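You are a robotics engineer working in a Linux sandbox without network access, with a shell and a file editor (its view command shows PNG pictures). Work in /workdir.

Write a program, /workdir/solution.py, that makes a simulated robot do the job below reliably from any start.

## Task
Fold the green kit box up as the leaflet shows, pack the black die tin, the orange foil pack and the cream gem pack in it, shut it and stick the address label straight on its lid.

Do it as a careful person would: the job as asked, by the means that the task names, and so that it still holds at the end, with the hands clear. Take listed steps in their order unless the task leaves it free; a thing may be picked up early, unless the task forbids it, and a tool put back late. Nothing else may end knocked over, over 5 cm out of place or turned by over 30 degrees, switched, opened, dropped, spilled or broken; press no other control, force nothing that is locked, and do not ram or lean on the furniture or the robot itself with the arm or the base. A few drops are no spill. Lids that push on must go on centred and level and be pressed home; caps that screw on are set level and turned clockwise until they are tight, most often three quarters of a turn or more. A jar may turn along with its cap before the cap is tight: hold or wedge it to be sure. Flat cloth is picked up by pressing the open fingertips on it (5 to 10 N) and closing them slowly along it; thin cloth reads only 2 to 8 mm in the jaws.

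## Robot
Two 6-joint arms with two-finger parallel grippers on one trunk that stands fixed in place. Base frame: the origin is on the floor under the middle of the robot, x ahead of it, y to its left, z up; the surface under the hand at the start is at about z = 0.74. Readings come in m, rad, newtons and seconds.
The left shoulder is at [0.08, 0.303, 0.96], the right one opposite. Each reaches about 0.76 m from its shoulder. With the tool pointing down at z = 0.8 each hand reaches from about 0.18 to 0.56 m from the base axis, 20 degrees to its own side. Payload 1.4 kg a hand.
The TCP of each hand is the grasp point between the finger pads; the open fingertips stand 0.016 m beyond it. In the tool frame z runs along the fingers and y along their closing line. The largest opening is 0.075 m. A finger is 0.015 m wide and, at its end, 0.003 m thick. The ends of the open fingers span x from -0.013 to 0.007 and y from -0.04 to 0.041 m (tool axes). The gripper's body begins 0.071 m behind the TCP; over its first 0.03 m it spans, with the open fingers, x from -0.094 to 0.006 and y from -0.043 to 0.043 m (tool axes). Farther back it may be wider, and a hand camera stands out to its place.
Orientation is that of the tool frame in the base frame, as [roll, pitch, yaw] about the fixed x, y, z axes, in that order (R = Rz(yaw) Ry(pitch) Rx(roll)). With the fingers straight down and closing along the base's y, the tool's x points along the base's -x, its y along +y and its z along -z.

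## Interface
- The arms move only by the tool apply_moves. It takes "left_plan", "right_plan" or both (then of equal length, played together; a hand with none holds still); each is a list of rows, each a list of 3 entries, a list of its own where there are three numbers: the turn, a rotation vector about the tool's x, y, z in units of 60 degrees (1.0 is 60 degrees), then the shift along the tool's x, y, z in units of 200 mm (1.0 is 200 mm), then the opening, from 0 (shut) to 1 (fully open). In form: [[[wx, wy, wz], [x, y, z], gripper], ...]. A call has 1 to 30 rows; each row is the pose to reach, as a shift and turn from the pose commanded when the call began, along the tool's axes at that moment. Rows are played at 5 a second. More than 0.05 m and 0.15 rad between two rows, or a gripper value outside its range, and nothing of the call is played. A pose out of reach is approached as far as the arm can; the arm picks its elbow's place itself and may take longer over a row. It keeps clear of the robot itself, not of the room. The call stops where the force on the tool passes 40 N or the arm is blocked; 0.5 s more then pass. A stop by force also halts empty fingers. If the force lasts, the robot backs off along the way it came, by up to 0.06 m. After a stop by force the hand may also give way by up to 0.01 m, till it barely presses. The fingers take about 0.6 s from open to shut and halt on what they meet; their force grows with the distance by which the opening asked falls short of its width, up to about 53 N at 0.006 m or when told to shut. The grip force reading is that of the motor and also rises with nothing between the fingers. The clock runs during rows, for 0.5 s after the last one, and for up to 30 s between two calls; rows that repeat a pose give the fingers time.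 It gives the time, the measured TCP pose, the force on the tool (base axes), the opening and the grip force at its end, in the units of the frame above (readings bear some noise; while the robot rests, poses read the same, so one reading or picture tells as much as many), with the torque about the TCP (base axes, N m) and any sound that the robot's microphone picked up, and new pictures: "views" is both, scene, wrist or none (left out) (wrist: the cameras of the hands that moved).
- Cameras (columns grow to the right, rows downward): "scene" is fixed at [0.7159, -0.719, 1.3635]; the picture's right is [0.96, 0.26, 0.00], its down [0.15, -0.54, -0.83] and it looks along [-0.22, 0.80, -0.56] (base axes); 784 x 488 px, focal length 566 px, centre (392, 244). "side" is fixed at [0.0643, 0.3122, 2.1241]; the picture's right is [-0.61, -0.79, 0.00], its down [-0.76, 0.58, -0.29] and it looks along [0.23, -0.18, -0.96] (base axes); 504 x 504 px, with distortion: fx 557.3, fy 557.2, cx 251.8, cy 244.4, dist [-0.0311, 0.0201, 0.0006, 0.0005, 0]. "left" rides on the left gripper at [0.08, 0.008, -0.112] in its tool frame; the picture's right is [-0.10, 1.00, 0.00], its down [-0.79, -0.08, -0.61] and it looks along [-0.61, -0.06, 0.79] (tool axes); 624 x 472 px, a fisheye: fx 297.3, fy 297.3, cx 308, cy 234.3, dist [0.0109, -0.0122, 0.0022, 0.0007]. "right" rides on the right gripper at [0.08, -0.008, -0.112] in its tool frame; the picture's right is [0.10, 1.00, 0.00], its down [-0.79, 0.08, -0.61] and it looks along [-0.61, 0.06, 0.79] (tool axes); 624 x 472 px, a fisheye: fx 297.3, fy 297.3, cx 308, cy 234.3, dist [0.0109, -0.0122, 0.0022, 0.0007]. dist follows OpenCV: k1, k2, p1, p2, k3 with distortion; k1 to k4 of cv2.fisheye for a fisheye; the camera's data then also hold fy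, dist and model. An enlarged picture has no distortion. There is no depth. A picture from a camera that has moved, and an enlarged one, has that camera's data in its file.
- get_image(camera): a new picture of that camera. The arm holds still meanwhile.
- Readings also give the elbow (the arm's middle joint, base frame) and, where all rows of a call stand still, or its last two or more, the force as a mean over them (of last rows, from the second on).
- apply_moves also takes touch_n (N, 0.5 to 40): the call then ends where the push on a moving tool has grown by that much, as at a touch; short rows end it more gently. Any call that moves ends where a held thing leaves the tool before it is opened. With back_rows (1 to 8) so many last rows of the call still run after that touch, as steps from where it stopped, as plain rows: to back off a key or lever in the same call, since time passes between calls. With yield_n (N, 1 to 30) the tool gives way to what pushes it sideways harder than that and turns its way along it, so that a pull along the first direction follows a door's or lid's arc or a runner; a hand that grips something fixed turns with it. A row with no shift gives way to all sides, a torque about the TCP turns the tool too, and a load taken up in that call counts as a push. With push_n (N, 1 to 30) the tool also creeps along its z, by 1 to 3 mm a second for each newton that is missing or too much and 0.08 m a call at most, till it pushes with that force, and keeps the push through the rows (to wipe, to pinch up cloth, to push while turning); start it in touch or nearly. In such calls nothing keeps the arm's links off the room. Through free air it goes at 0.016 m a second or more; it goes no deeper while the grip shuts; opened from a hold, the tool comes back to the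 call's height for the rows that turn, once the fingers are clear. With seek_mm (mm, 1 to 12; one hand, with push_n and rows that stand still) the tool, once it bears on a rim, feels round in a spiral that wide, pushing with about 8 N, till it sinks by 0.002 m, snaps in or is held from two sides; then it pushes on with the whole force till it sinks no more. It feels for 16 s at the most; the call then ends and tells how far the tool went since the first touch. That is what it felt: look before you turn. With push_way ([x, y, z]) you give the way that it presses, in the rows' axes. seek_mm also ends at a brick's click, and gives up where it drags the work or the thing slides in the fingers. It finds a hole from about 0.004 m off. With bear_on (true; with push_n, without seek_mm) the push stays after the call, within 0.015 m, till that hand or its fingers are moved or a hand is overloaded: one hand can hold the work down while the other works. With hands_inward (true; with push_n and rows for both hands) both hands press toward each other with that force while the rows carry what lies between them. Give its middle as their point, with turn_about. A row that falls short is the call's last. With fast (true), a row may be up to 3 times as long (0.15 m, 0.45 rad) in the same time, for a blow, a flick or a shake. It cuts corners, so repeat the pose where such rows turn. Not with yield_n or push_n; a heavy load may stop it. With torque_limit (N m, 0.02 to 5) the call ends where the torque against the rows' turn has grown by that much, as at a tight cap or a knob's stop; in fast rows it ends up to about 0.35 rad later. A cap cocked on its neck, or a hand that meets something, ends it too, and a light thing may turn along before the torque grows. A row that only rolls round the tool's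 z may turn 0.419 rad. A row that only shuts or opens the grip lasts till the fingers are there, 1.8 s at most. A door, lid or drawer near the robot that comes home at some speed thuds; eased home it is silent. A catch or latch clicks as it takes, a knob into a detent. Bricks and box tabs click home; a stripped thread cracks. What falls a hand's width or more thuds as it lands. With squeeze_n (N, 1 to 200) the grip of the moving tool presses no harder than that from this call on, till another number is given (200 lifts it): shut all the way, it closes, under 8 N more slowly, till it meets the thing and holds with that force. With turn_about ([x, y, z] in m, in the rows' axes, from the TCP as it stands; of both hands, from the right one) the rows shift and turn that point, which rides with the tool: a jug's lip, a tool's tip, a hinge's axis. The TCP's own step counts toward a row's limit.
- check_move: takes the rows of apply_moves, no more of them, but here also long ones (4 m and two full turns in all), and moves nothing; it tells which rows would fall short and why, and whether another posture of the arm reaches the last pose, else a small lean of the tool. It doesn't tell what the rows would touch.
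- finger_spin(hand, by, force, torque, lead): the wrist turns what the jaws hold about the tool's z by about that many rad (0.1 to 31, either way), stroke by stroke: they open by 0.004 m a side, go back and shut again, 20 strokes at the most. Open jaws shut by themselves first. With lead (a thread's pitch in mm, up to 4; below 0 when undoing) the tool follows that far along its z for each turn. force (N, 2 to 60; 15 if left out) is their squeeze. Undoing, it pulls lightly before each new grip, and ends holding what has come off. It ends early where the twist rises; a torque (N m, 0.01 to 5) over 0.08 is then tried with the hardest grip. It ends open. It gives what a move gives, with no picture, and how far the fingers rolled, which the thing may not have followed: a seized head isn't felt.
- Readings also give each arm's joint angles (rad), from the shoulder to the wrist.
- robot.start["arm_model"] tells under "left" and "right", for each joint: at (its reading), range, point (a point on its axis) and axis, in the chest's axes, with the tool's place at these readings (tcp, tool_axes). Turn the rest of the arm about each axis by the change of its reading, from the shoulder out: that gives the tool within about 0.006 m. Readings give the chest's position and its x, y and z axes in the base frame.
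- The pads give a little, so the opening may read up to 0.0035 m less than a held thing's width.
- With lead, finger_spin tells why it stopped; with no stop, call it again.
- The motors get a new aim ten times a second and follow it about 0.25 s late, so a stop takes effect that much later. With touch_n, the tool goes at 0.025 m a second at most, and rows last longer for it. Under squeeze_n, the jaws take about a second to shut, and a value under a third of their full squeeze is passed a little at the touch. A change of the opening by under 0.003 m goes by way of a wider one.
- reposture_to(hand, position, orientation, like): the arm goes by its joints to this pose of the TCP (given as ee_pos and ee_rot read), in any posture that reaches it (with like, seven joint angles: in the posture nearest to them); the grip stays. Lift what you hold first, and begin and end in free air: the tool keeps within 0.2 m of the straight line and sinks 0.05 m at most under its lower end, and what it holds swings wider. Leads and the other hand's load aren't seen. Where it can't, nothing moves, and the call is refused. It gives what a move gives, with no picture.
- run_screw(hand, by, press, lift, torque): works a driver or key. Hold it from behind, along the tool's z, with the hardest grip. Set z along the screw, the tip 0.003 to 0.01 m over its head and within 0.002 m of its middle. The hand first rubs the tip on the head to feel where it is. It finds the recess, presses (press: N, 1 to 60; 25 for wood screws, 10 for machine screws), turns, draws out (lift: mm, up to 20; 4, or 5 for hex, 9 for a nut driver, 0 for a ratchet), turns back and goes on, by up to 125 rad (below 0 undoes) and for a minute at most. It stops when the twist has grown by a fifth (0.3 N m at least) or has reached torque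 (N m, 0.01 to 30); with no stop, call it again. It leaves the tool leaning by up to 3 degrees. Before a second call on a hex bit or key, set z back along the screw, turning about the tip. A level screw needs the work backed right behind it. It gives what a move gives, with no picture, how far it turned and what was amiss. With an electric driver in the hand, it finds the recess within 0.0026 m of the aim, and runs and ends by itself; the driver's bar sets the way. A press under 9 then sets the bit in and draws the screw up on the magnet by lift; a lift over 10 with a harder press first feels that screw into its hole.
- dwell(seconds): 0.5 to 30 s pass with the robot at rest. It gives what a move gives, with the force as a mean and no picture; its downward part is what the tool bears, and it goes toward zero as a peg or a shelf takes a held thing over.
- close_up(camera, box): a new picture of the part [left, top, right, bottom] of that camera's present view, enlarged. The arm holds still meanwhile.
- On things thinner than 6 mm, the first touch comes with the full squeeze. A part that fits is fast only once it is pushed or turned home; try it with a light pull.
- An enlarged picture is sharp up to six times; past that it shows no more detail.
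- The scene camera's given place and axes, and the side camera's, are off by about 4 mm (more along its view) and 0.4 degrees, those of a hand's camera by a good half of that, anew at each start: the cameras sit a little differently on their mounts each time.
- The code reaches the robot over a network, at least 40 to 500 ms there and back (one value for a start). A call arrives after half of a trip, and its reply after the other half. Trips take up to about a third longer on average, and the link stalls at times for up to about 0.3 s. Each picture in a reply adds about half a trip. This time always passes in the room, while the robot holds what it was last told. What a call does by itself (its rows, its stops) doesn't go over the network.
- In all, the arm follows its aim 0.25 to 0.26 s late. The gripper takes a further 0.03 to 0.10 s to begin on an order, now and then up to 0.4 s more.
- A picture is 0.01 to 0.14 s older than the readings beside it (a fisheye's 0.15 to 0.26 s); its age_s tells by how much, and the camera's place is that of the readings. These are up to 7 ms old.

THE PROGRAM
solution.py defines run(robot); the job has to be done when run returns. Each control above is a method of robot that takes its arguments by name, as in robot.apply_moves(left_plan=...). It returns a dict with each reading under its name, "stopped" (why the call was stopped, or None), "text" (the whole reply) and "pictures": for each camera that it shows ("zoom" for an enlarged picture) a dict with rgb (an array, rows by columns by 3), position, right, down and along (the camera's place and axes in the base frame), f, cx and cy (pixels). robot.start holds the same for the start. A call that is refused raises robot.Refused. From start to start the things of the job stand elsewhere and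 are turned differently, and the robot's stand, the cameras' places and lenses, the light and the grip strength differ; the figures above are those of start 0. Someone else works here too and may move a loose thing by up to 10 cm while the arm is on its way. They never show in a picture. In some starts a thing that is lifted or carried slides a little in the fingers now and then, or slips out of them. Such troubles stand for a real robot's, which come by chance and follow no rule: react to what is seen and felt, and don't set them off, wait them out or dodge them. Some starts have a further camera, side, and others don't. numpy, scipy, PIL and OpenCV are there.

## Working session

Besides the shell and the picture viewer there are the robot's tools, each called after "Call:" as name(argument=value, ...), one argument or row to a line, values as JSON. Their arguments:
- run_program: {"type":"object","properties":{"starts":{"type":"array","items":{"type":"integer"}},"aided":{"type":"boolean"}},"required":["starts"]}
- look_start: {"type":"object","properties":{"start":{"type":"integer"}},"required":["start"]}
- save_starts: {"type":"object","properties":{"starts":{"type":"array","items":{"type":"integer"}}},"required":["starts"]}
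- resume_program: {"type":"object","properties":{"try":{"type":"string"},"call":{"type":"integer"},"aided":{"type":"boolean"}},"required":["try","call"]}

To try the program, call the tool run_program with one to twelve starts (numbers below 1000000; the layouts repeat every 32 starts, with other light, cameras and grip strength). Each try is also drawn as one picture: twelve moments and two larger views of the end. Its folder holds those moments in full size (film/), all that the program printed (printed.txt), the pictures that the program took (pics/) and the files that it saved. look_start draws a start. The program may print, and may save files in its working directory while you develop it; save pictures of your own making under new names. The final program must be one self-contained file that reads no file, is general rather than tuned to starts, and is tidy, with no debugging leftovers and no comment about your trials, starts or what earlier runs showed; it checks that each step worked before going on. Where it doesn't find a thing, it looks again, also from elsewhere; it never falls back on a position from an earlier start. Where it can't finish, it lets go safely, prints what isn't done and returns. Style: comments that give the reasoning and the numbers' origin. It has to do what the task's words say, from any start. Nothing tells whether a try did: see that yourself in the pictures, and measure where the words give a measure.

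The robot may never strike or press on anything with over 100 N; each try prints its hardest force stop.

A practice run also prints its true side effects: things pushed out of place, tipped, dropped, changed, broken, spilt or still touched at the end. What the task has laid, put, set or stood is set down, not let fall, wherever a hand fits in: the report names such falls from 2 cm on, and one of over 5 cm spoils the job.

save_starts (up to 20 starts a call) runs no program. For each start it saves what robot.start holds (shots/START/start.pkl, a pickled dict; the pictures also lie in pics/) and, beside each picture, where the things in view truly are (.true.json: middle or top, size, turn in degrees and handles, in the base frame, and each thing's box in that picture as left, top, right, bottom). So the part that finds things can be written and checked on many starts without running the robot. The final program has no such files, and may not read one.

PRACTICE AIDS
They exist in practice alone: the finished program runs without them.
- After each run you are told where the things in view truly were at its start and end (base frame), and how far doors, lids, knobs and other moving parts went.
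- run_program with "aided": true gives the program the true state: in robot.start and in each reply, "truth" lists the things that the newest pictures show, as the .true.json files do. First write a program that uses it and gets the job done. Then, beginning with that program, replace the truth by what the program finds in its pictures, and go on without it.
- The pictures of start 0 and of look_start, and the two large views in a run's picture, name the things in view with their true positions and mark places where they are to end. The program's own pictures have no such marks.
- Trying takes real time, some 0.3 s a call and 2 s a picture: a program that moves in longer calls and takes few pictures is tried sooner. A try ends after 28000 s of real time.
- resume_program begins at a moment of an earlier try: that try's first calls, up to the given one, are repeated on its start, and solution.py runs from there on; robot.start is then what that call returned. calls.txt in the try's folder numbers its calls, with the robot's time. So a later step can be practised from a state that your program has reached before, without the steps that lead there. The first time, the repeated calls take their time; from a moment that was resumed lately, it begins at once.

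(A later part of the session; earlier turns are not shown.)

```bash
cd /workdir && cat src/4_job.py
```

```text
# ---------------------------------------------------------------------------- the job

# A crease keeps about 0.6 of what it is bent beyond 10 degrees, so a panel that is to stand
# upright is folded over to 150 or so. It resists with about 1.8 N mm for each mm of its length.
CREASE = 1.8
NEAR = -Y  # toward the robot, in the box's frame
WORK = flat_pose(400, 0, -90)  # about where the box is worked
HEART = np.array([0, 60, 0])  # the middle of the smallest circle round the blank
CELL = 4  # of the map of the table
TRUNK = 110  # the front of the robot's trunk
FEEDER = np.array([120, 118, 75])
LYING = np.array([0, 0, 1, 1, 1, 0])  # the ways in which a thing on the table can move


def aim(frame, place, lean=(0, 0), camera=NEAR, width=0, point=TIP, force=(0, 0, 0)):
    """The goal that puts a point of the tool at a place in a frame.

    The fingers point down, but the wrist leans toward the frame's x and y by the two angles
    of lean. The hand's camera is on the given side, and the jaws close across that way.
    """
    camera, lean = unit(camera), np.r_[lean, 0]
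    across = np.cross(Z, camera)
    turn = (frame[:3, :3] @ rotation(-camera * (lean @ across)) @ rotation(across * (lean @ camera))
            @ np.array([camera, -across, -Z]).T)
    return Goal(pose(turn, carry(frame, place) - turn @ point), width, frame[:3, :3] @ force, point)


def fingertip(camera, way, width, x=0):
    """The end of that finger which lies on the given side."""
    return x, -np.sign(np.cross(Z, camera) @ way) * (width / 2 + 1), TIP[2]


def resistance(angle, span, lever):
    """The force that bends a crease of this length, at a lever; it is elastic up to 10 degrees."""
    return CREASE * span / lever * min(angle / 10, 1)


class Station:
    """The arms and the box, with the moves and looks that all steps use."""

    def __init__(self, robot):
        self.rig, self.box = Rig(robot), kit_box()
        self.left, self.right = self.rig.arms
        self.angles = self.box.angles
        self.label = slab(60, 90, 0.2, is_label)

    def go(self, paths, **options):
        self.rig.go(paths, **options)

    def arm(self, side):
        return self.right if side > 0 else self.left

    def at(self, *arguments, **named):
        return aim(self.box.place, *arguments, **named)

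    def panel(self, name, angles):
        """Where a panel lies in the box's frame at the given crease angles."""
        return self.box.folded(angles)[name]

    @staticmethod
    def over(goal, height=110):
        """The goal lifted clear of the walls and the feeder, which stand 75 mm high."""
        return goal.but(force=(0, 0, 0)).shifted(Z * max(0, height - carry(goal.tool, TIP)[2]))

    def travel(self, arm, goal, height=110):
        return [self.over(arm.goal, height), self.over(goal, height), goal]

    def aside(self, arm, x=205, y=-35, z=130):
        """Out of the other hand's way, with the box in view."""
        return self.at((arm.side * x, y, z), (arm.side * 10, 0))

    def park(self, *arms, **place):
        paths = {}
        for arm in arms:  # the hand turns only once it is out beside the lid
            high, end = self.over(arm.goal), self.aside(arm, **place)
            paths[arm] = [high, high.shifted(0.8 * (carry(end.tool, TIP) - carry(high.tool, TIP))), end]
        self.go(paths, rest=1)
        for arm in arms:
            self.rig.sync(arm)

    def pinch(self, arm, goal, gap=30, height=110, back=35):
        """Slide the open jaws over a panel and shut them on it."""
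        wide = goal.but(width=gap)
        self.go({arm: self.travel(arm, wide.backed(back), height) + [wide]})
        self.go({arm: [goal.but(width=0)]}, squeeze_n=200)
        if not 1 < arm.width < 5:  # 3 mm card reads a little over 2
            raise Blocked(f'the {arm.name} jaws did not shut on card')

    def release(self, arm, gap=22, back=45):
        wide = arm.goal.but(width=gap, force=(0, 0, 0))
        self.go({arm: [wide, wide, wide.backed(back)]}, squeeze_n=200)

    def views(self):
        return [self.rig.view(camera) for camera in ('left', 'right', 'scene')]

    def look(self, moved=None):
        """Fit the box to new pictures; moved gives creases that have turned, and about how far."""
        self.track(self.views(), moved or {})

    def rest(self, moved=None):
        self.park(*self.rig.arms)
        self.look(moved)

    def track(self, views, moved):
        self.angles.update(moved)
        # Panels that lie low keep their angles; standing ones get nudged and creep.
        low = {name: frame[2, 2] > cos(25) and abs(frame[2, 3]) < 60
               for name, frame in self.box.folded(self.angles).items()}
        doubts = {name: 10 if name in moved else 0.3 if low[name] else 3 for name in self.angles}
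        # First the place, from the panels that have not moved; then crease by crease outward.
        box, loose = self.box, LYING * (0, 0, 3, 8, 8, 0)
        unknown = [name for name in box.names if name in moved and 'top' not in name]
        box.fit(views, loose, reaches=(14, 8, 5), only=~box.riding(unknown))
        while unknown:
            name = unknown.pop(0)
            choices = [{name: angle} for angle in range(-8, 126, 4)]
            if 'inner' in name:  # a wall's top is too narrow to be found, so it bends along
                choices = [{name: angle, name.replace('inner wall', 'wall top'): max(0, angle - 20) * 9 / 7}
                           for angle in np.r_[0:20:4, 20:96:2]]
            expected = {crease: self.angles[crease] for crease in choices[0]}
            box.scan(views, [expected] + choices, box.riding([name]) & ~box.riding(unknown))
        return box.fit(views, loose, doubts, (8, 5, 3, 2))

    def until(self, done, step, what, tries=3):
        """Repeat a step till the pictures show that it took."""
        for _ in range(tries):
            if done():
                return
            try:
                step()
            except Blocked:
                self.back_off()
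                self.look(dict(self.angles))
        if not done():
            raise Unfinished(what)

    def back_off(self):
        """Let go of any card and draw both hands back the way they point."""
        for arm in self.rig.arms:
            if carry(arm.tool, TIP)[2] < 110:
                self.release(arm, max(arm.width, 22), 40)
        self.park(*self.rig.arms)


class Survey(Station):
    """Measuring the arms, mapping the table and bringing the blank to where it is worked."""

    # Looks at the blank, in WORK and mirrored for the left arm: the fingertips' place, the lean
    # and the camera's side. They span the postures that the folding uses.
    LOOKS = [((200, -60, 200), (10, 0), (0, -1)), ((130, -40, 130), (25, -10), (0, -1)),
             ((150, -20, 130), (50, 0), (0, -1)), ((200, 60, 140), (35, -35), (0, -1)),
             ((120, 0, 150), (20, -25), (0, -1)), ((150, 40, 190), (25, -20), (1, -1)),
             ((130, 30, 150), (50, -25), (1, 0)), ((130, -40, 150), (35, -10), (1, 0)),
             ((140, 0, 170), (8, 0), (1, 0)), ((180, -80, 170), (0, 10), (0, -1)),
             ((240, -20, 190), (10, -10), (-1, -2))]

    def survey(self):
        for _ in range(3):
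            views, scenes = [], []
            for k, ((x, y, z), (out, away), (side, ahead)) in enumerate(self.LOOKS):
                self.go({arm: [aim(WORK, (arm.side * x, y, z), (arm.side * out, away),
                                   (arm.side * side, ahead, 0))] for arm in self.rig.arms}, rest=3)
                for arm in self.rig.arms:
                    self.rig.sync(arm)
                views += [self.rig.view(arm.name) for arm in self.rig.arms]
                if k % 5 == 0:
                    scenes.append(self.rig.view('scene'))
            if self.calibrate(views, scenes):
                self.chart(views)
                return
        raise Unfinished('the blank was not seen well enough to measure the arms')

    def calibrate(self, views, scenes):
        """Find the blank, and the arms' errors that make all pictures of it agree."""
        box = self.box
        box.place = flat_pose(420, 0, 0)
        box.search(scenes + views[:6], 240, range(0, 360, 6), 6)
        for rough in (True, False):
            blank, sights = box.place, []
            for view in views:
                view.camera, view.doubt = view.placed(view.arm.errors), np.repeat([3, 15], 3)
                if rough:  # an unmeasured hand may be 6 degrees off, too far for a fit of edges
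                    box.search([view], 72, range(-9, 10, 3), 4)
                    view.camera, box.place = blank @ inverse(box.place) @ view.camera, blank
                share, count, covariance = box.fit([view], np.zeros(6), reaches=(20, 12, 8, 5, 3, 2, 2))
                if share > 0.6 and count > 80:
                    # The joints' friction leaves about 0.1 degree and 0.4 mm unexplained.
                    spread = covariance[6:, 6:] + np.diag(np.repeat([0.1, 0.4], 3) ** 2)
                    sights.append((view, np.linalg.inv(np.linalg.cholesky(spread))))
                box.place = blank
            if any(sum(view.arm is arm for view, _ in sights) < 7 for arm in self.rig.arms):
                return False
            misfit = self.adjust(sights, blank)
        for view in views:
            view.camera = view.placed(view.arm.errors)
        for view in scenes:
            view.doubt = np.repeat([0.5, 6], 3)
        self.rig.scene_error = max((box.fit([view], np.zeros(6))[1], k, inverse(view.given) @ view.camera)
                                   for k, view in enumerate(scenes))[2]
        for arm in self.rig.arms:
            arm.goal = Goal(arm.truth(arm.command), arm.goal.width)
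        return misfit < 2.5  # more means that the blank did not lie still

    def adjust(self, sights, blank):
        """Least squares for both arms' errors and the blank's place; gives the misfit left."""
        sizes = np.r_[ERROR_SIZES, ERROR_SIZES, 10, 30, 30]

        def unpack(x):
            x = x * sizes
            errors = dict(zip(self.rig.arms, x[:-3].reshape(2, -1)))
            return errors, twist(np.r_[0, 0, x[-3:], 0], blank[:3, 3])

        def misses(x):
            errors, moved = unpack(x)
            result = []
            for view, scale in sights:
                seen, told = moved @ view.camera, view.placed(errors[view.arm])
                result.append(scale @ np.r_[rotation_vector(seen[:3, :3] @ told[:3, :3].T),
                                            seen[:3, 3] - told[:3, 3]])
            return np.array(result)

        x, weights = np.zeros(len(sizes)), np.ones(len(sights))
        for stage in range(6):
            miss = misses(x)
            if stage < 3:
                slopes = np.stack([(misses(x + step) - miss) / 0.01 for step in np.eye(len(x)) * 0.01], -1)
            if stage > 1:
                weights = 1 / (1 + (miss ** 2).mean(1) / 4)
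            weighted = slopes * weights[:, None, None]
            x -= np.linalg.solve(np.einsum('vij,vik->jk', weighted, slopes) + np.eye(len(x)),
                                 np.einsum('vij,vi->j', weighted, miss) + x)
        errors, moved = unpack(x)
        for arm in self.rig.arms:
            arm.errors = errors[arm]
        self.box.place = moved @ blank
        return np.percentile(np.sqrt((misses(x) ** 2).mean(1)), 80)

    def chart(self, views):
        """Map how far each spot of the table is from anything on it, and find the loose things."""
        ground = grid(np.arange(0, 860, CELL), np.arange(-680, 680, CELL))
        seen = bare = light = wood = 0
        for view in views:
            colours, sees = view.colours(ground), view.sees(ground)
            plain = sees & is_wood(colours)
            seen, bare = seen + sees, bare + (plain | sees & is_card(colours))
            wood, light = wood + plain, light + plain * colours[..., 1]
        # A tall thing hides other spots from each side, so a spot is free if a third see it so.
        taken = cv2.medianBlur((bare < 0.35 * seen).astype(np.uint8), 5)
        taken[:230 // CELL] = 0  # beyond the table's near edge there is only the robot's trunk
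        taken[:TRUNK // CELL] = 1
        inside, outside = (cv2.distanceTransform(part, cv2.DIST_L2, 3) for part in (taken, 1 - taken))
        self.room = (outside - inside) * CELL
        # The floor is wooden too, but darker: the table's near edge is a step in brightness
        # that runs across at least 200 mm of the middle.
        light = np.where(wood > 3, light / np.maximum(wood, 1), np.nan)[:, abs(ground[0, :, 1]) < 400]
        darker, valid = light[:-8] < 0.85 * light[8:], np.isfinite(light[:-8] + light[8:])
        rows = np.flatnonzero((darker.sum(1) > 0.6 * valid.sum(1)) & (darker.sum(1) > 200 / CELL))
        rows = rows[rows < 420 / CELL]
        self.near_edge = rows.max() * CELL + 8 if len(rows) else 0
        self.label.place = flat_pose(450, -380, -90, FEEDER[2])
        self.label.search([view for view in views if view.arm is self.right], 200, range(-88, 90, 4), 4)

    def clearance(self, points):
        cells = np.clip((points[..., :2] + (0, 680)) / CELL + 0.5, 0, np.array(self.room.shape) - 1)
        return self.room[cells[..., 0].astype(int), cells[..., 1].astype(int)]

    def crowding(self, places, yaw):
        """By how much the blank, at each of these places, lacks 10 mm of room all round."""
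        rim = carry(flat_pose(0, 0, yaw), np.c_[self.box.rim[::2, 1:3], 0 * self.box.rim[::2, 0]])
        return np.maximum(0, 10 - self.clearance(places[:, None] + rim).min(1))

    def workplace(self):
        """Where the blank is best folded: in reach, with room for the hands at both its ends."""
        places = grid(np.arange(365, 421, 5), np.arange(-120, 121, 5)).reshape(-1, 3)
        # A finger stands 15 mm beyond the left end, beside the low board. At the right end the
        # whole hand has to pass the feeder.
        left = places[:, None] + carry(flat_pose(0, 0, -90), [(-245, y, 0) for y in (-20, 0, 20)])
        right = places[:, None] + carry(flat_pose(0, 0, -90), [(245, y, 0) for y in (-20, 20, 60)])
        feeder = self.label.place @ pose(place=Y * 38)
        gaps = norm(np.maximum(0, abs(carry(inverse(feeder), right)[..., :2]) - FEEDER[:2] / 2))
        cost = (self.crowding(places, -90) + 2 * np.maximum(0, 22 - self.clearance(left).min(1))
                + 2 * np.maximum(0, 55 - gaps.min(1)) + 0.2 * np.maximum(0, 105 - gaps.min(1))
                + 2 * np.maximum(0, self.near_edge + 78 - places[:, 0])
                + 1.5 * np.maximum(0, 375 - places[:, 0])
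                + ((places[:, 0] - 388) / 15) ** 2 + ((places[:, 1] + 10) / 40) ** 2)
        return places[cost.argmin()]

    def place_blank(self):
        """Turn the blank's lid away from the robot, at each stage where there is most room."""
        self.target = self.workplace()
        places = grid(np.arange(330, 531, 10), np.arange(-160, 161, 10)).reshape(-1, 3)
        for attempt in range(24):
            here, yaw = self.box.place[:3, 3], yaw_of(self.box.place)
            turn, goal = wrap(-90 - yaw), self.target
            if abs(turn) < 3 and abs(goal - here)[:2].max() < 6:
                return
            if abs(turn) > 25:
                cost = sum(self.crowding(places, yaw + ahead)
                           for ahead in np.linspace(0, np.clip(turn, -45, 45), 5))
                goal = places[(cost + 0.1 * norm(places - here) + 0.1 * norm(places - goal)).argmin()]
                if norm(goal - here) > 35 and attempt < 14:  # first make room for the turn
                    turn = 0
            shift = (goal - here) * min(1, 50 / max(norm(goal - here), 1))
            # The tips slip on the card about as much as the card does on the table.
            self.drag(np.clip(2 * turn, -60, 60), 1.9 * shift)
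            self.find_blank(yaw + np.clip(turn, -30, 30), here + shift)
        raise Unfinished('the blank could not be turned to face the robot')

    def drag(self, turn, shift):
        """Press two fingertips on the flat blank and slide them."""
        middle = pose(WORK[:3, :3], carry(self.box.place, Y * 10))
        shift = WORK[:3, :3].T @ shift
        lean = np.interp(middle[0, 3], (330, 430), (10, -12))  # keeps the cameras off the trunk

        def spot(arm, part):
            return rotation(Z * turn * (part - 0.5)) @ X * arm.side * 115 + shift * part

        def at(arm, part, z, down=0, pull=0):
            way = unit(spot(arm, part + 0.01) - spot(arm, part))
            return aim(middle, spot(arm, part) + Z * z, (arm.side * 20, lean), force=way * pull - Z * down)

        arms = self.rig.arms
        self.go({arm: self.travel(arm, at(arm, 0, 14), 60) for arm in arms})
        self.go({arm: [at(arm, 0, 3), at(arm, 0, 2, 8)] for arm in arms}, step=6)
        self.go({arm: [at(arm, part, 2, 8, 5) for part in np.linspace(0, 1, 7)]
                 + [at(arm, 1, 3, 3), at(arm, 1, 25)] for arm in arms}, step=15)
        self.go({arm: [aim(WORK, (arm.side * 150, -20, 150), (arm.side * 10, 0))] for arm in arms}, rest=1)

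    def find_blank(self, yaw, place):
        views = [self.rig.view(arm.name) for arm in self.rig.arms]
        self.box.place = flat_pose(*place[:2], yaw)
        self.box.search(views, 160, range(-44, 45, 4), 5)
        self.track(views, {})
```

```bash
cd /workdir && cat src/5_fold.py src/6_pack.py src/7_shut.py src/9_run.py
```

```text
GRIP_Y = {1: -12, -1: -16}  # where each side wall is taken, clear of the other hand and the lid


class Folding(Survey):
    """From the flat blank to an open tray with both side walls locked."""

    def prise(self, arm, hinge, out, length, camera, to, pitch=0, squeeze=12, down=24):
        """Lift a flat panel's edge off the table, where no fingertip gets under it.

        One fingertip stands on the crease, the other grips the free edge, and the hand rolls.
        """
        def at(roll, gap, width, z=0, force=0, shift=0):
            lean = out * (np.degrees(3 / gap) - roll) + camera * pitch
            return self.at(hinge + out * (length - gap + shift) + Z * (3 + z), lean[:2], camera, width,
                           fingertip(camera, -out, gap, min(pitch, 6)), -Z * force)

        def pressing(width, force):  # both fingertips share the force
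            goal = at(0, gap, width, 0, force, 3)
            return goal.but(point=goal.point * (1, 0, 1))

        gap = min(JAWS, length + 7)
        self.go({arm: self.travel(arm, at(0, gap, gap, 14, shift=3))})
        self.go({arm: [at(0, gap, gap, shift=3), pressing(gap, down / 2), pressing(gap, down)]}, step=7)
        self.go({arm: [pressing(length - 8, down)]}, squeeze_n=squeeze)
        gap = arm.width
        self.go({arm: [at(roll, gap, length - 8, 0, down) for roll in np.linspace(0, to, int(to / 6) + 2)]})
        self.go({arm: [at(to, gap, JAWS, 0, 5), at(to, gap, JAWS, 10), at(to / 2, gap, JAWS, 70)]},
                squeeze_n=200)

    def hold_down(self, arm, x, y):
        """Press on the floor, whose friction on the table then keeps the blank in place."""
        def at(z, force=0):
            return self.at((x, y, z), (arm.side * 21, 0), force=-Z * force)

        self.go({arm: self.travel(arm, at(16))})
        self.go({arm: [at(4), at(3, 12), at(2, 25)]}, step=6)

    def fold_over(self, arm, hinge, out, length, span, camera, to, leans, wedge=0, dwell=0):
        """Get a fingertip under a prised panel and push it along its arc, far past upright.

        Leans gives the hand's lean at 0, 60 and 120 degrees.
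        """
        reach = length - 15

        def at(angle, radius, z=0, extra=0, inward=0, push=1):
            along, ahead = out * cos(angle) + Z * sin(angle), Z * cos(angle) - out * sin(angle)
            behind = np.interp(angle, (0, 40, 90), (0, 4, 8))  # where the finger's side bears
            lean = [np.interp(angle, (0, 60, 120), part) for part in zip(*leans)]
            force = ahead * (push * resistance(angle, span, radius) + extra) - along * inward
            return self.at(hinge + along * radius - ahead * behind + Z * (1.5 + z), lean, camera, force=force)

        z = 2 if wedge else 1
        self.go({arm: self.travel(arm, at(0, length + 8, 15))})
        self.go({arm: [at(0, length + 6, z), at(0, length - 8, z, inward=wedge)]}, step=6)
        self.go({arm: [at(angle, np.interp(angle, (10, 55), (length - 9, reach)),
                          inward=np.interp(angle, (25, 50), (wedge, 0)))
                       for angle in np.linspace(0, to, int(to / 13) + 1)[1:]]
                 + [at(to, reach, extra=5)] * bool(dwell)})
        if dwell:  # a crease that is held bent for some seconds keeps more
            self.rig.wait(dwell)
        self.go({arm: [at(angle, reach, push=0) for angle in np.linspace(to - 15, 65, 4)]
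                 + [at(65, reach, 55, push=0)]})

    def prise_sides(self):
        """While all else is flat and out of the way, lift the edges that are needed later."""
        for side in (1, -1):
            arm, out = self.arm(side), side * X
            wall, ear = sided(side, 'inner wall'), sided(side, 'back ear')

            def lift_wall():
                self.prise(arm, out * 174.1, out, 67.1, NEAR, 42)
                self.rest({wall: 14})

            def lift_ear():
                self.prise(arm, out * 95 + Y * 90, out, 57.4, NEAR, 36, pitch=25)
                self.rest({ear: 12})

            self.until(lambda: self.angles[wall] > 11, lift_wall, f'the {wall} is not lifted')
            self.until(lambda: self.angles[ear] > 8, lift_ear, f'the {ear} is not lifted')

    def raise_front_wall(self):
        arm, hinge = self.left, np.array([-40, -61.5, 0])

        def lift():
            self.prise(arm, hinge, NEAR, 69.4, -X, 36 if self.angles['front wall'] > 3 else 24, 10, 14, 26)
            self.rest({'front wall': 8})

        def fold():
            self.until(lambda: self.angles['front wall'] > 7, lift, 'the front wall is not lifted', 5)
            self.hold_down(self.right, 55, 30)
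            # At about 140 degrees the roots of its ears meet the floor.
            self.fold_over(arm, hinge, NEAR, 69.4, 190, -X, 146, ((-15, -5), (-20, -15), (-25, -15)), 4, 6)
            self.rest({'front wall': 82})

        self.until(lambda: self.angles['front wall'] > 76, fold, 'the front wall does not stand')

    def turn_in_ears(self):
        for turn_in, name, sides in ((self.turn_front_ear, 'front ear', (-1, 1)),
                                     (self.turn_back_ear, 'back ear', (1, -1))):
            for side in sides:
                ear = sided(side, name)
                self.until(lambda: self.angles[ear] > 72, lambda: turn_in(side), f'the {ear} is not turned in')

    def turn_front_ear(self, side, to=153):
        """The wall is soft from its folding, so the other hand holds it upright."""
        arm, holder = self.arm(side), self.arm(-side)
        slope, wall = self.angles['front wall'] - 90, self.panel('front wall', self.angles)

        def at(angle, push=1, clear=0):
            along, ahead = side * X * cos(angle) + Z * sin(angle), Z * cos(angle) - side * X * sin(angle)
            behind = clear + np.interp(angle, (0, 60, 90, 160), (20, 14, 5, 8))
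            return self.at(carry(wall, (side * 95, -103.5, 1.5) + along * 43 - ahead * behind),
                           (side * np.interp(angle, (0, 90), (10, 22)), slope),
                           force=wall[:3, :3] @ ahead * push * resistance(angle, 63, 43))

        self.pinch(holder, self.at(carry(wall, (-side * 62, -103.5, 1.5)), (-side * 30, slope), -side * X))
        self.go({arm: self.travel(arm, at(0, clear=8))})
        self.go({arm: [at(angle) for angle in np.linspace(0, to, 13)]})
        self.go({arm: [at(angle, 0) for angle in np.linspace(to - 15, 70, 4)] + [at(70, 0, 110)]})
        self.release(holder)
        self.rest({sided(side, 'front ear'): 85})

    def turn_back_ear(self, side):
        """Done before the back wall goes up: the standing ears are then its handles."""
        self.hold_down(self.arm(-side), -side * 42, 28)
        self.fold_over(self.arm(side), side * X * 95 + Y * 90, side * X, 57.4, 63, NEAR, 164,
                       [(side * lean, 0) for lean in (42, 35, 25)])
        self.rest({sided(side, 'back ear'): 82})

    def raise_back_wall(self):
        """Turn the wall by its ears, with the hand turning as the wall does.

        Past 45 degrees of lean a hand's camera meets the front wall, so the hands take turns.
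        The left one keeps its hold, since this crease cannot be folded over.
        """
        def at(arm, angle, lag, down=3):
            spot = (arm.side * 95.5, 89.5 if arm is self.right else 95.5, 37)
            return self.at(carry(self.panel('back wall', {'back wall': angle}), spot), (0, lag - angle),
                           force=-Z * down)

        def take(arm, most, height):
            angle = self.angles['back wall']
            lag = next((lag for lag in np.arange(most, most - 16, -2)
                        if arm.reaches(at(arm, angle, lag), at(arm, angle, lag).backed(35))), most - 16)
            self.pinch(arm, at(arm, angle, lag, 0), height=height)
            return lag

        def turn(arm, lag, to):
            self.go({arm: [at(arm, angle, lag) for angle in np.linspace(self.angles['back wall'], to, 8)[1:]]})
            self.look({'back wall': to})

        if self.angles['back wall'] < 38:
            lag = take(self.right, self.angles['back wall'] + 6, 110)
            turn(self.right, lag, min(50, 43 + lag))
        lag = take(self.left, 43, 140)
        if self.right.goal.force.any():
            self.release(self.right, back=60)
            self.go({self.right: [self.at((140, -10, 120), (10, -35)), self.at((220, -30, 110), (10, -20))]})
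        turn(self.left, lag, 88)
        self.go({self.left: [self.left.goal.but(force=-Z * 9)]})
        self.look({'back wall': 88})

    def hold_front(self, arm, down=10, x=45, up=46, lean=44):
        """Pinch the front wall, set it upright and press the box on the table."""
        def at(angle, force=0):
            spot = carry(self.panel('front wall', {'front wall': angle}), (arm.side * x, -61.5 - up, 1.5))
            return self.at(spot, (arm.side * lean, angle - 90), arm.side * X, force=-Z * force)

        self.pinch(arm, at(self.angles['front wall']))
        self.go({arm: [at(90, down / 2), at(90, down)]})
        self.look({'front wall': 90})

    def on_inner_wall(self, side, angles, far, lean, width, force, along=0, inward=0):
        """The inner finger pushes the inner wall; with no width given, the outer one backs the outer."""
        wall = self.panel(sided(side, 'inner wall'), side_wall(side, *angles))
        spot = carry(wall, (side * (174.1 + far), GRIP_Y[side], -1.2))
        if width is None:
            width = min(JAWS, (99 - side * spot[0]) / cos(lean))
        return self.at(spot, (side * lean, -24), NEAR, width, fingertip(NEAR, -side * X, width, 6),
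                       wall[:3, 2] * force + side * (wall[:3, 0] * along - X * inward))

    def lift_wall(self, side, lean=32):
        """Stand a side wall up: the shut fingers' back carries its prised edge, then goes behind it."""
        arm, bent = self.arm(side), self.angles[sided(side, 'inner wall')]

        def edge(angles, depth, lean, inward=0, force=0, shift=0, pitch=10):
            wall = self.panel(sided(side, 'inner wall'), side_wall(side, *angles))
            spot = carry(wall, (side * 241.2, GRIP_Y[side], 0)) + shift
            contact = (0, fingertip(NEAR, -side * X, 0)[1] * (2.5 + depth / 7), TIP[2] - depth)
            return self.at(spot, (side * lean, -pitch), NEAR, 0, contact, wall[:3, 2] * force - side * X * inward)

        outer, top = (self.angles[sided(side, name)] for name in ('outer wall', 'wall top'))
        start, press = (outer, top, bent), np.interp(lean, (12, 32), (4.5, 3))
        depth = min(20, (67 * sin(outer + top + bent) + 76 * sin(outer) - 3) / cos(lean))
        self.go({arm: self.travel(arm, edge(start, depth, lean, shift=side * X * 9 + Z * 8))})
        self.go({arm: [edge(start, depth, lean, shift=side * X * 7), edge(start, depth, lean, press)]}, step=6)
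        self.go({arm: [edge((max(outer, a), 3, bent + more), max(depth, deep), lean + (32 - lean) * part, press * hard, 1.5,
                            pitch=10 + 8 * part)
                       for a, more, deep, part, hard in ((5, 3, 0, 0, 1), (13, 5, 15, 0.2, 0.9),
                                                         (24, 5, 20, 0.6, 0.6), (36, 5, 24, 1, 0.3))]
                 + [self.on_inner_wall(side, (a, 3, bent + 5), far, lean, 0, 2)
                    for a, far, lean in ((52, 46, 32), (65, 42, 32), (78, 34, 30), (90, 21, 30))]})
        self.look(side_wall(side, 88, 4, bent + 4))

    def roll_wall(self, side):
        """Roll the inner wall over the ears, till the double wall lies between the open jaws.

        The prised crease is now the softest. To break the one at the wall's top instead, the
        finger first pushes hard and only 13 mm beyond them.
        """
        for part in ([((90, 12, 22), 13, 30, 25, 14, -4)],
                     [((90, 30, 22), 13, 30, 25, 14, -2), ((90, 50, 22), 13, 30, 25, 14)],
                     [((90, 70, 22), 13, 30, 25, 14, 0, 2), ((90, 90, 22), 13, 30, None, 14, 0, 6)],
                     [((90, 90, 24), 26, 22, None, 8, 0, 6), ((90, 90, 28), 38, 12, None, 6, 0, 5)],
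                     [((90, 90, 50), 42, 0, None, 5, 0, 4), ((90, 90, 68), 44, 0, None, 5, 0, 4)]):
            self.go({self.arm(side): [self.on_inner_wall(side, *state) for state in part]})

    def squeeze_wall(self, side):
        """Shut the jaws on the double wall, then ease them and draw its tabs down to their slots."""
        def at(z, width=0, force=0):
            return self.at((side * 95, GRIP_Y[side], z), (0, -24), NEAR, width, force=-Z * force)

        self.go({self.arm(side): [at(28, 16), at(26)]}, squeeze_n=30)
        self.go({self.arm(side): [at(24, 0, 4), at(22, 0, 8), at(19, 0, 8)]}, squeeze_n=8)
        self.release(self.arm(side), 30, 60)

    def square_front(self, side):
        """Push the front wall upright: while it leans out, its ear keeps the side wall from seating."""
        def at(y, z, force=0):
            return self.at((side * 75, y, z), (side * 20, -15), side * X, force=Y * force)

        arm = self.arm(side)
        self.go({arm: [self.over(arm.goal, 100), at(-82, 100), at(-82, 55)]})
        self.go({arm: [at(-68, 55), at(-63, 55, 3)]}, step=7)
        self.go({arm: [at(-80, 55), at(-80, 100)]})

    def seat_wall(self, side):
        def at(z, force=0):
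            return self.at((side * 90, -8, z), (0, -8), side * X, force=-Z * force)

        arm = self.arm(side)
        self.go({arm: [self.over(arm.goal, 95), at(95), at(79)]})
        for force in (12, 22):
            self.go({arm: [at(73, force / 4), at(72, force)]}, step=4)
        self.go({arm: [at(100)]})

    def lock_wall(self, side, lean=32):
        arm, outer = self.arm(side), sided(side, 'outer wall')
        for _ in range(3):
            self.lift_wall(side, lean)
            if self.angles[outer] > 70:
                break
            self.park(arm)
            self.look(side_wall(side, 5, 0, 15))
        else:
            raise Unfinished(f'the {outer} does not come up')
        self.roll_wall(side)
        self.squeeze_wall(side)
        if side > 0:
            self.square_front(side)
        self.seat_wall(side)
        self.park(arm)
        self.release(self.arm(-side), back=60)
        self.angles.update({sided(side, name): 90 for name in ('front ear', 'back ear')})
        self.rest({'front wall': 88, 'back wall': 86, **side_wall(side, 90, 90, 90)})

    def lock_right(self):
        self.raise_back_wall()
        self.lock_wall(1)

    def lock_left(self):
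        self.hold_front(self.right)
        self.lock_wall(-1, 14)


class Good:
    """One of the goods: its model, and where and how it goes into the box.

    The jaws close across its width. The hand's bulk is on the side away from its camera, so
    the hand is pitched to clear the side wall; lean tilts it away from the upright lid.
    """

    def __init__(self, name, size, has_colour, spot, pitch, lean=0):
        self.name, self.size, self.spot, self.pitch, self.lean = name, size, spot, pitch, lean
        self.model = slab(*size, has_colour)

    def grasp(self, place, z, width):
        return aim(place, (-4, 0, z), (-self.pitch, 0), -X, width, (6, 0, 16))


class Packing(Folding):
    """Laying the goods side by side on the box's floor."""

    def pack(self, good):
        arm, width = self.left, good.size[1]
        self.park(self.right, x=260)
        self.find_good(good)
        wide = min(JAWS, width + 22)
        place = good.model.place
        self.go({arm: self.travel(arm, good.grasp(place, 40, wide)) + [good.grasp(place, 8, wide)]})
        self.go({arm: [good.grasp(place, 8, 0)]}, squeeze_n=20)

        def there(z, part=1, x=good.spot[0], opening=0):
            tilt = good.lean * part
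            y = good.spot[1] * part - 10 * (1 - part)
            spot = pose(rotation(X * tilt), (x, y, 3 + z + sin(tilt) * width / 2))
            return good.grasp(self.box.place @ spot, 8, opening)

        self.go({arm: [good.grasp(place, 110, 0), there(105, 0, -230)]}, carrying=True)
        self.go({arm: [there(100, 0), there(55, 0.5), there(12)]}, carrying=True)
        self.go({arm: [there(2)]}, step=5)
        self.go({arm: [there(2, opening=width + 5)]}, squeeze_n=200)
        self.go({arm: [goal.but(width=width + 5) for goal in
                       (there(25), there(60, 0.5), there(100, 0), there(105, 0, -230))]})
        self.park(arm)
        self.look()


class Shutting(Packing):
    """Folding the lid's flap and wings and tucking them in."""

    def lid_panel(self, name, back, lid, angle=0):
        return self.panel(name, {'back wall': back, 'lid': lid, **({} if name == 'lid' else {name: angle})})

    def fold_flap(self, to=108):
        """The left hand holds the lid while the right one bends the flap at its top."""
        arm, holder = self.right, self.left

        def held(back, lid, force=0):
            return self.at(carry(self.lid_panel('lid', back, lid), (-68, 188.5, 1.5)), (-70, 90 - back - lid), -X,
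                           force=-Z * force)

        def at(angle, clear=3, push=1):
            flap = self.lid_panel('flap', 89, 0, angle)
            return self.at(carry(flap, (15, 298.2, -clear)), (50, -np.interp(angle, (0, 60), (8, 25))), X,
                           force=flap[:3, 2] * push * resistance(angle, 164, 48))

        right, near = self.box.place[:3, 0], -self.box.place[:3, 1]
        self.pinch(holder, held(self.angles['back wall'], self.angles['lid']), 44, 140, 95)
        self.go({holder: [held(89, 0, 6)]})
        self.go({arm: [self.over(arm.goal, 130), at(0, 20).shifted(right * 120 + near * 60),
                       at(0, 20).shifted(right * 100), at(0, 20)]})
        for part in np.array_split(np.linspace(0, to, 10), 2):
            self.go({arm: [at(angle) for angle in part]})
        self.go({arm: [at(angle, push=0) for angle in np.linspace(to - 15, 50, 4)] + [at(50, 25, 0)]})
        self.go({arm: [arm.goal.shifted(right * 130), self.aside(arm)]})
        self.release(holder, 30, 100)
        self.rest({'flap': 57})

    def fold_wing(self, side, to=154):
        """Push a wing round, low on the lid, which gives a little; the other hand holds the box."""
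        arm, name = self.arm(side), sided(side, 'wing')
        self.hold_front(self.arm(-side), 12, 38, 47, 50)
        back, lid = self.angles['back wall'], self.angles['lid']

        def at(angle, radius=48, clear=3, push=1, give=1):
            stages = (0, 15, 60, 90, 120, 170)
            wing = self.lid_panel(name, back + give * (np.interp(angle, stages, (back, 90, 90, 88, 84, 84)) - back),
                                  lid + give * np.interp(angle, stages, (0, 4, 3, 0, -2, -4)), angle)
            return self.at(carry(wing, (side * (86.8 + radius), 192.5, -clear)),
                           (side * 55, -np.interp(angle, (20, 90), (10, 45))), side * X,
                           force=wing[:3, 2] * push * resistance(angle, 107, 48))

        self.go({arm: [self.over(arm.goal, 130), self.at((side * 185, -10, 135), (side * 40, 0), side * X),
                       at(0, 95, 18), at(0, 50, 18)]})
        for part in np.array_split(np.linspace(0, to, 14), 4):
            self.go({arm: [at(angle) for angle in part]})
        self.rig.wait(3)
        self.go({arm: [at(angle, push=0, give=0.3) for angle in np.linspace(to - 20, 75, 5)]
                 + [at(75, clear=50, push=0, give=0)]})
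        self.release(self.arm(-side))
        self.rest({name: 92})

    def tuck_lid(self, to=110):
        """Lower the lid, and push its flap in behind the front wall on the way.

        The box slides at 3 N, so the left hand's outer fingertip presses on the side wall. Its
        inner one keeps the lid from springing up, and at last rolls it down.
        """
        arm, holder, back, gap = self.right, self.left, 84.4, 66

        def top(lid, force=20, z=0):
            slope = 180 - back - lid
            rise = 47.7 * sin(slope) / cos(slope) + 1.5 / cos(slope) - 1.9  # of the lid, 48 mm from its crease
            return self.at((-95, 26, 72 + z), (-np.degrees(np.arcsin(rise / gap)), -8), NEAR, gap,
                           fingertip(NEAR, -X, gap, 2), -Z * force)

        def on_flap(lid, angle, force=0, clear=3, radius=16, x=30):
            flap = self.lid_panel('flap', back, lid, angle)
            return self.at(carry(flap, (x, 250.2 + radius, -clear)), (52, -15), X, force=flap[:3, 2] * force)

        def face(lid, angle, force=0, clear=3):
            return on_flap(lid, angle, force, clear, 46, -30)

        rest = self.angles['flap']
        self.go({arm: self.travel(arm, on_flap(-2, rest, 0, 20), 240)})
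        self.go({arm: [on_flap(-2, rest)] + [on_flap(lid, rest, 2.5) for lid in (10, 20, 30, 40, 52, 59)]})
        self.go({holder: self.travel(holder, top(57, 0, 20), 150)})
        self.go({holder: [top(57, 0, 2), top(57, 10), top(57)]}, step=7)
        self.go({arm: [on_flap(57, rest, 0, 20), on_flap(57, rest, 0, 12, 46), face(57, rest, 0, 12)]})
        for part in ([(57, rest, 0), (57, 68, 1), (57, 80, 2.5), (57, 92, 3.5), (58, to, 5)],
                     [(63, to, 5), (68, to, 5), (72, to - 3, 4.5)]):
            self.go({arm: [face(*state) for state in part], holder: [top(state[0]) for state in part]})
        self.go({arm: [face(70, 100, 0, 20), face(66, 100, 0, 30).shifted(Z * 20), self.aside(arm, 200, -80, 140)]})
        for part in ((80, 88), (94, 98)):
            self.go({holder: [top(lid) for lid in part]})
        self.rig.wait(5)
        self.go({holder: [top(96, 0, 5), top(96, 0, 70)]})
        self.rest({'lid': 96, 'flap': 84})

class Job(Shutting):
    pass
```

```bash
cd /workdir && cat dev/hook.py dev/devjob.py dev/v_track.py dev/show.py dev/mont.py
```

```text
"""dev harness: logs, records views with truth, checkpoints"""
import sys,pickle,time,copy,traceback,os
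sys.path[:0]=['/workdir','/workdir/dev']
import numpy as np, prog
from prog import *
np.set_printoptions(precision=1,suppress=True,linewidth=200)
class Count:
    def __init__(s,robot,n=0): s.robot=robot; s.n=n; s.start=robot.start; s.Refused=robot.Refused; s.truth={}; s.clock=0; s.pics=0
    def __getattr__(s,k):
        if k.startswith('__'): raise AttributeError(k)
        f=getattr(s.robot,k)
        def g(**a):
            s.n+=1
            try: r=f(**a)
            except s.Refused as e: print('  REFUSED',k,str(e)[:200]); raise
            s.clock=r.get('clock',s.clock)
            if k in('get_image','close_up'):
                s.pics+=1
                for t in r.get('truth',[]): s.truth[t['name']]=dict(t,n=s.n)
            extra=[l[:170] for l in r['text'].split('\n') if l and not l.startswith(('left_','right_','chest','clock','truth')) and 'joints allow' not in l and 'stops so far' not in l]
            if extra and k!='get_image': print('  !',s.n,extra)
            return r
        return g
REC=[]
def record(job,tag,**k):
    def strip(v):
        if isinstance(v,list): return [strip(x) for x in v]
        if isinstance(v,View):
            w=copy.copy(v); w.__dict__={a:b for a,b in v.__dict__.items() if a not in('image','images','arm','lens')}; w.lens={a:b for a,b in v.lens.items() if a!='rgb'}
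            w.png=cv2.imencode('.png',v.lens['rgb'])[1]; w.armname=v.arm.name if v.arm else None; return w
        return copy.deepcopy(v)
    rig=job.rig
    with open('rec.pkl','ab') as f: pickle.dump(dict(tag=tag,n=rig.robot.n,truth=copy.deepcopy(rig.robot.truth),place=job.box.place.copy(),angles=dict(job.angles),arms=copy.deepcopy(rig.arms),scene_error=rig.scene_error,**{a:strip(b) for a,b in k.items()}),f)
def records(d):
    with open(d+'/rec.pkl','rb') as f:
        while True:
            try: r=pickle.load(f)
            except EOFError: return
            def fix(v):
                if isinstance(v,list): [fix(x) for x in v]
                if isinstance(v,View):
                    v.lens['rgb']=cv2.imdecode(v.png,1); v.arm={a.name:a for a in r['arms']}.get(v.armname); v.prepare()
            for v in r.values(): fix(v)
            yield r
def true_box(truth,fresh=0):
    A={k[14:].replace('lid wing','wing').replace('tuck flap','flap'):t['now'] for k,t in truth.items() if 'now' in t and t['n']>=fresh}
    t=truth.get('green kit box'); B=flat_pose(t['centre'][0]*1000,t['centre'][1]*1000,t['yaw']) if t and t['n']>=fresh else None
    return B,A
def true_pose(t): return flat_pose(t['centre'][0]*1000,t['centre'][1]*1000,t['yaw'],t['foot_top_z'][0]*1000-740)
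def short(n): return n.replace('right ','R').replace('left ','L').replace(' wall','').replace(' ','')
def save(job,name):
    r=job.rig.robot; job=copy.copy(job); job.__class__=Job; job.rig.robot=None
    with open(name+'.pkl','wb') as f: pickle.dump((job,r.n,r.truth),f)
    job.rig.robot=r; print('==',name,'call',r.n,'t',round(r.clock))
def drive(robot,cls,steps,ck=None):
    sys.stdout=open('log.txt','w',buffering=1)
    if ck:
        job,n,truth=pickle.load(open(ck,'rb')); job.__class__=cls; job.rig.robot=Count(robot,n); job.rig.robot.truth=truth
    else: job=cls(Count(robot))
    try:
        for s in steps: getattr(job,s)(); save(job,s)
    except Exception as e: print('FAILED',repr(e),[f'{f.name}:{f.lineno}' for f in traceback.extract_tb(e.__traceback__)][1:]); save(job,'failed')
    return job
from hook import *
def f(v): return '('+','.join('%.0f'%x if abs(x)>=10 else '%.1f'%x for x in v)+')'
class Dev(Job):
    verbose=True
    def calibrate(s,views,scenes):
        record(s,'survey',views=views,scenes=scenes); t=time.time(); ok=super().calibrate(views,scenes); B,_=true_box(s.rig.robot.truth)
        print('cal',ok,round(time.time()-t,1),'s',f(difference(B,s.box.place)[2:5]) if B is not None else ''); return ok
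    def adjust(s,sights,blank):
        m=super().adjust(sights,blank); print(' adjust',len(sights),round(m,2)); return m
    def workplace(s):
        t=super().workplace(); print('target',t,'edge',s.near_edge,'label',f(s.label.place[:2,3]),round(yaw_of(s.label.place))); return t
    def drag(s,turn,shift):
        print('drag',round(turn),f(shift[:2])); s.verbose=False
        try: super().drag(turn,shift)
        finally: s.verbose=True
    def track(s,views,moved):
        record(s,'track',views=views,moved=moved); old=dict(s.angles); B0=s.box.place; r=super().track(views,moved)
        B,A=true_box(s.rig.robot.truth,s.rig.robot.n-len(views)+1)
        print(' look',s.rig.robot.n,'%.2f %d'%r[:2],f([*s.box.place[:2,3],yaw_of(s.box.place)]),'err',f(difference(B,s.box.place)[2:5]) if B is not None else '',
              ' '.join('%s %.0f/%s'%(short(k),v,'%.0f'%A[k] if k in A else '?') for k,v in s.angles.items() if k in moved or abs(v-old[k])>2.5 or abs(v-A.get(k,v))>3))
        return r
    def go(s,paths,**k):
        fr=sys._getframe(1)
        try: super().go(paths,**k)
        except Unfinished as e: print('  STOP',fr.f_code.co_name,fr.f_lineno,repr(e)[:150]); raise
        finally:
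            if s.verbose and fr.f_code.co_name not in('park','survey'):
                B=s.box.place; o=''
                for a,p in paths.items():
                    g=p[-1]; q=carry(inverse(B)@g.tool,g.point)
                    o+=' %s %s e%s r%.0f F%s w%.1f'%(a.name[0].upper(),f(q),f(carry(inverse(B)@a.tool,g.point)-q),norm(difference(g.tool,a.tool)[:3]),f(np.round(B[:3,:3].T@a.force)),a.width)
                print('  .',s.rig.robot.n,fr.f_code.co_name+o.replace('.0,',',').replace('.0)',')'))
import sys; sys.path[:0]=['/workdir','/workdir/dev']
from devjob import *
from show import *
def jobat(r):
    j=Job.__new__(Job); j.box=kit_box(); j.angles=j.box.angles; j.box.place=r['place']; j.angles.update(r['angles']); return j
if __name__=='__main__':
    ns=[int(x) for x in sys.argv[2:]]; ims=[]; prev=None
    for r in records(sys.argv[1]):
        if r['tag']!='track' or ns and r['n'] not in ns: continue
        j=jobat(r)
        if prev and ns and r['n']-prev[1]<12: j.box.place=prev[0].box.place; j.angles.update(prev[0].angles)
        old=dict(j.angles); t=time.time(); q=j.track(r['views'],r['moved']); prev=j,r['n']; B,A=true_box(r['truth'],r['n']-2)
        print(r['n'],'%.1fs %.2f %d'%(time.time()-t,*q[:2]),f([*j.box.place[:2,3],yaw_of(j.box.place)]),'err',f(difference(B,j.box.place)[2:5]) if B is not None else '',' '.join('%s %.0f/%s'%(short(k),v,'%.0f'%A[k] if k in A else '?') for k,v in j.angles.items() if (k in r['moved'] and len(r['moved'])<9) or abs(v-old[k])>2.5 or abs(v-A.get(k,v))>3))
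        ims+=[overlay(v,[j.box]) for v in r['views']]
    if ns: sheet(ims,3,620)
import cv2, numpy as np
def overlay(view,sheets,reach=3,balls=False,k=1.5,cover=None):
    import prog
    im=cv2.resize(np.ascontiguousarray(view.lens['rgb'][...,::-1]),None,fx=k,fy=k,interpolation=cv2.INTER_CUBIC)
    im=np.clip(im*(115/max(60,np.median(im))),0,255).astype(np.uint8)
    if balls:
        for c,r in zip(*view.balls):
            d=c-view.eye
            if np.linalg.norm(d)<r+25 or d@view.camera[:3,2]<0: continue
            u=prog.unit(np.cross(d,[0.1,0.2,1])); v=prog.unit(np.cross(d,u)); t=np.linspace(0,6.28,30)[:,None]
            x,y=view.pixels(c+r*(np.cos(t)*u+np.sin(t)*v)); cv2.polylines(im,[np.int32(np.c_[x,y]*k)],True,(255,200,0),1)
    for s in sheets:
        panel,P,a,px,m=s.match(view,reach,cover); x,y=view.pixels(P)
        for X,Y,M in zip(x,y,m): cv2.circle(im,(int((X+.5)*k),int((Y+.5)*k)),1,(0,255,255) if abs(M)<1.5 else (255,0,255) if np.isfinite(M) else (0,0,255),-1)
    return im
def sheet(ims,cols,w,path='/tmp/a.png'):
    ims=[cv2.resize(i,(w,int(i.shape[0]*w/i.shape[1])),interpolation=cv2.INTER_AREA) for i in ims]; h=max(i.shape[0] for i in ims)
    ims=[np.pad(i,((0,h-i.shape[0]),(0,0),(0,0))) for i in ims]; ims+=[0*ims[0]]*(-len(ims)%cols)
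    cv2.imwrite(path,np.vstack([np.hstack(ims[i:i+cols]) for i in range(0,len(ims),cols)]))
import sys, cv2, numpy as np
def mont(ims,cols,w,out='/tmp/a.png',labels=None):
    ims=[cv2.imread(i) if isinstance(i,str) else i for i in ims]
    ims=[cv2.resize(i,(w,int(i.shape[0]*w/i.shape[1])),interpolation=cv2.INTER_AREA if i.shape[1]>w else cv2.INTER_CUBIC) for i in ims]
    if labels:
        for i,l in zip(ims,labels): cv2.putText(i,str(l),(4,16),0,0.55,(0,255,255),2)
    h=max(i.shape[0] for i in ims); rows=(len(ims)+cols-1)//cols
    W=np.zeros((rows*h,cols*w,3),np.uint8)
    for k,i in enumerate(ims): W[k//cols*h:k//cols*h+i.shape[0],k%cols*w:(k%cols+1)*w]=i
    cv2.imwrite(out,W)
if __name__=='__main__':
    fs=sys.argv[3:]
    mont(fs,int(sys.argv[1]),int(sys.argv[2]),labels=[f.split('/')[-1][:-4] for f in fs])
```

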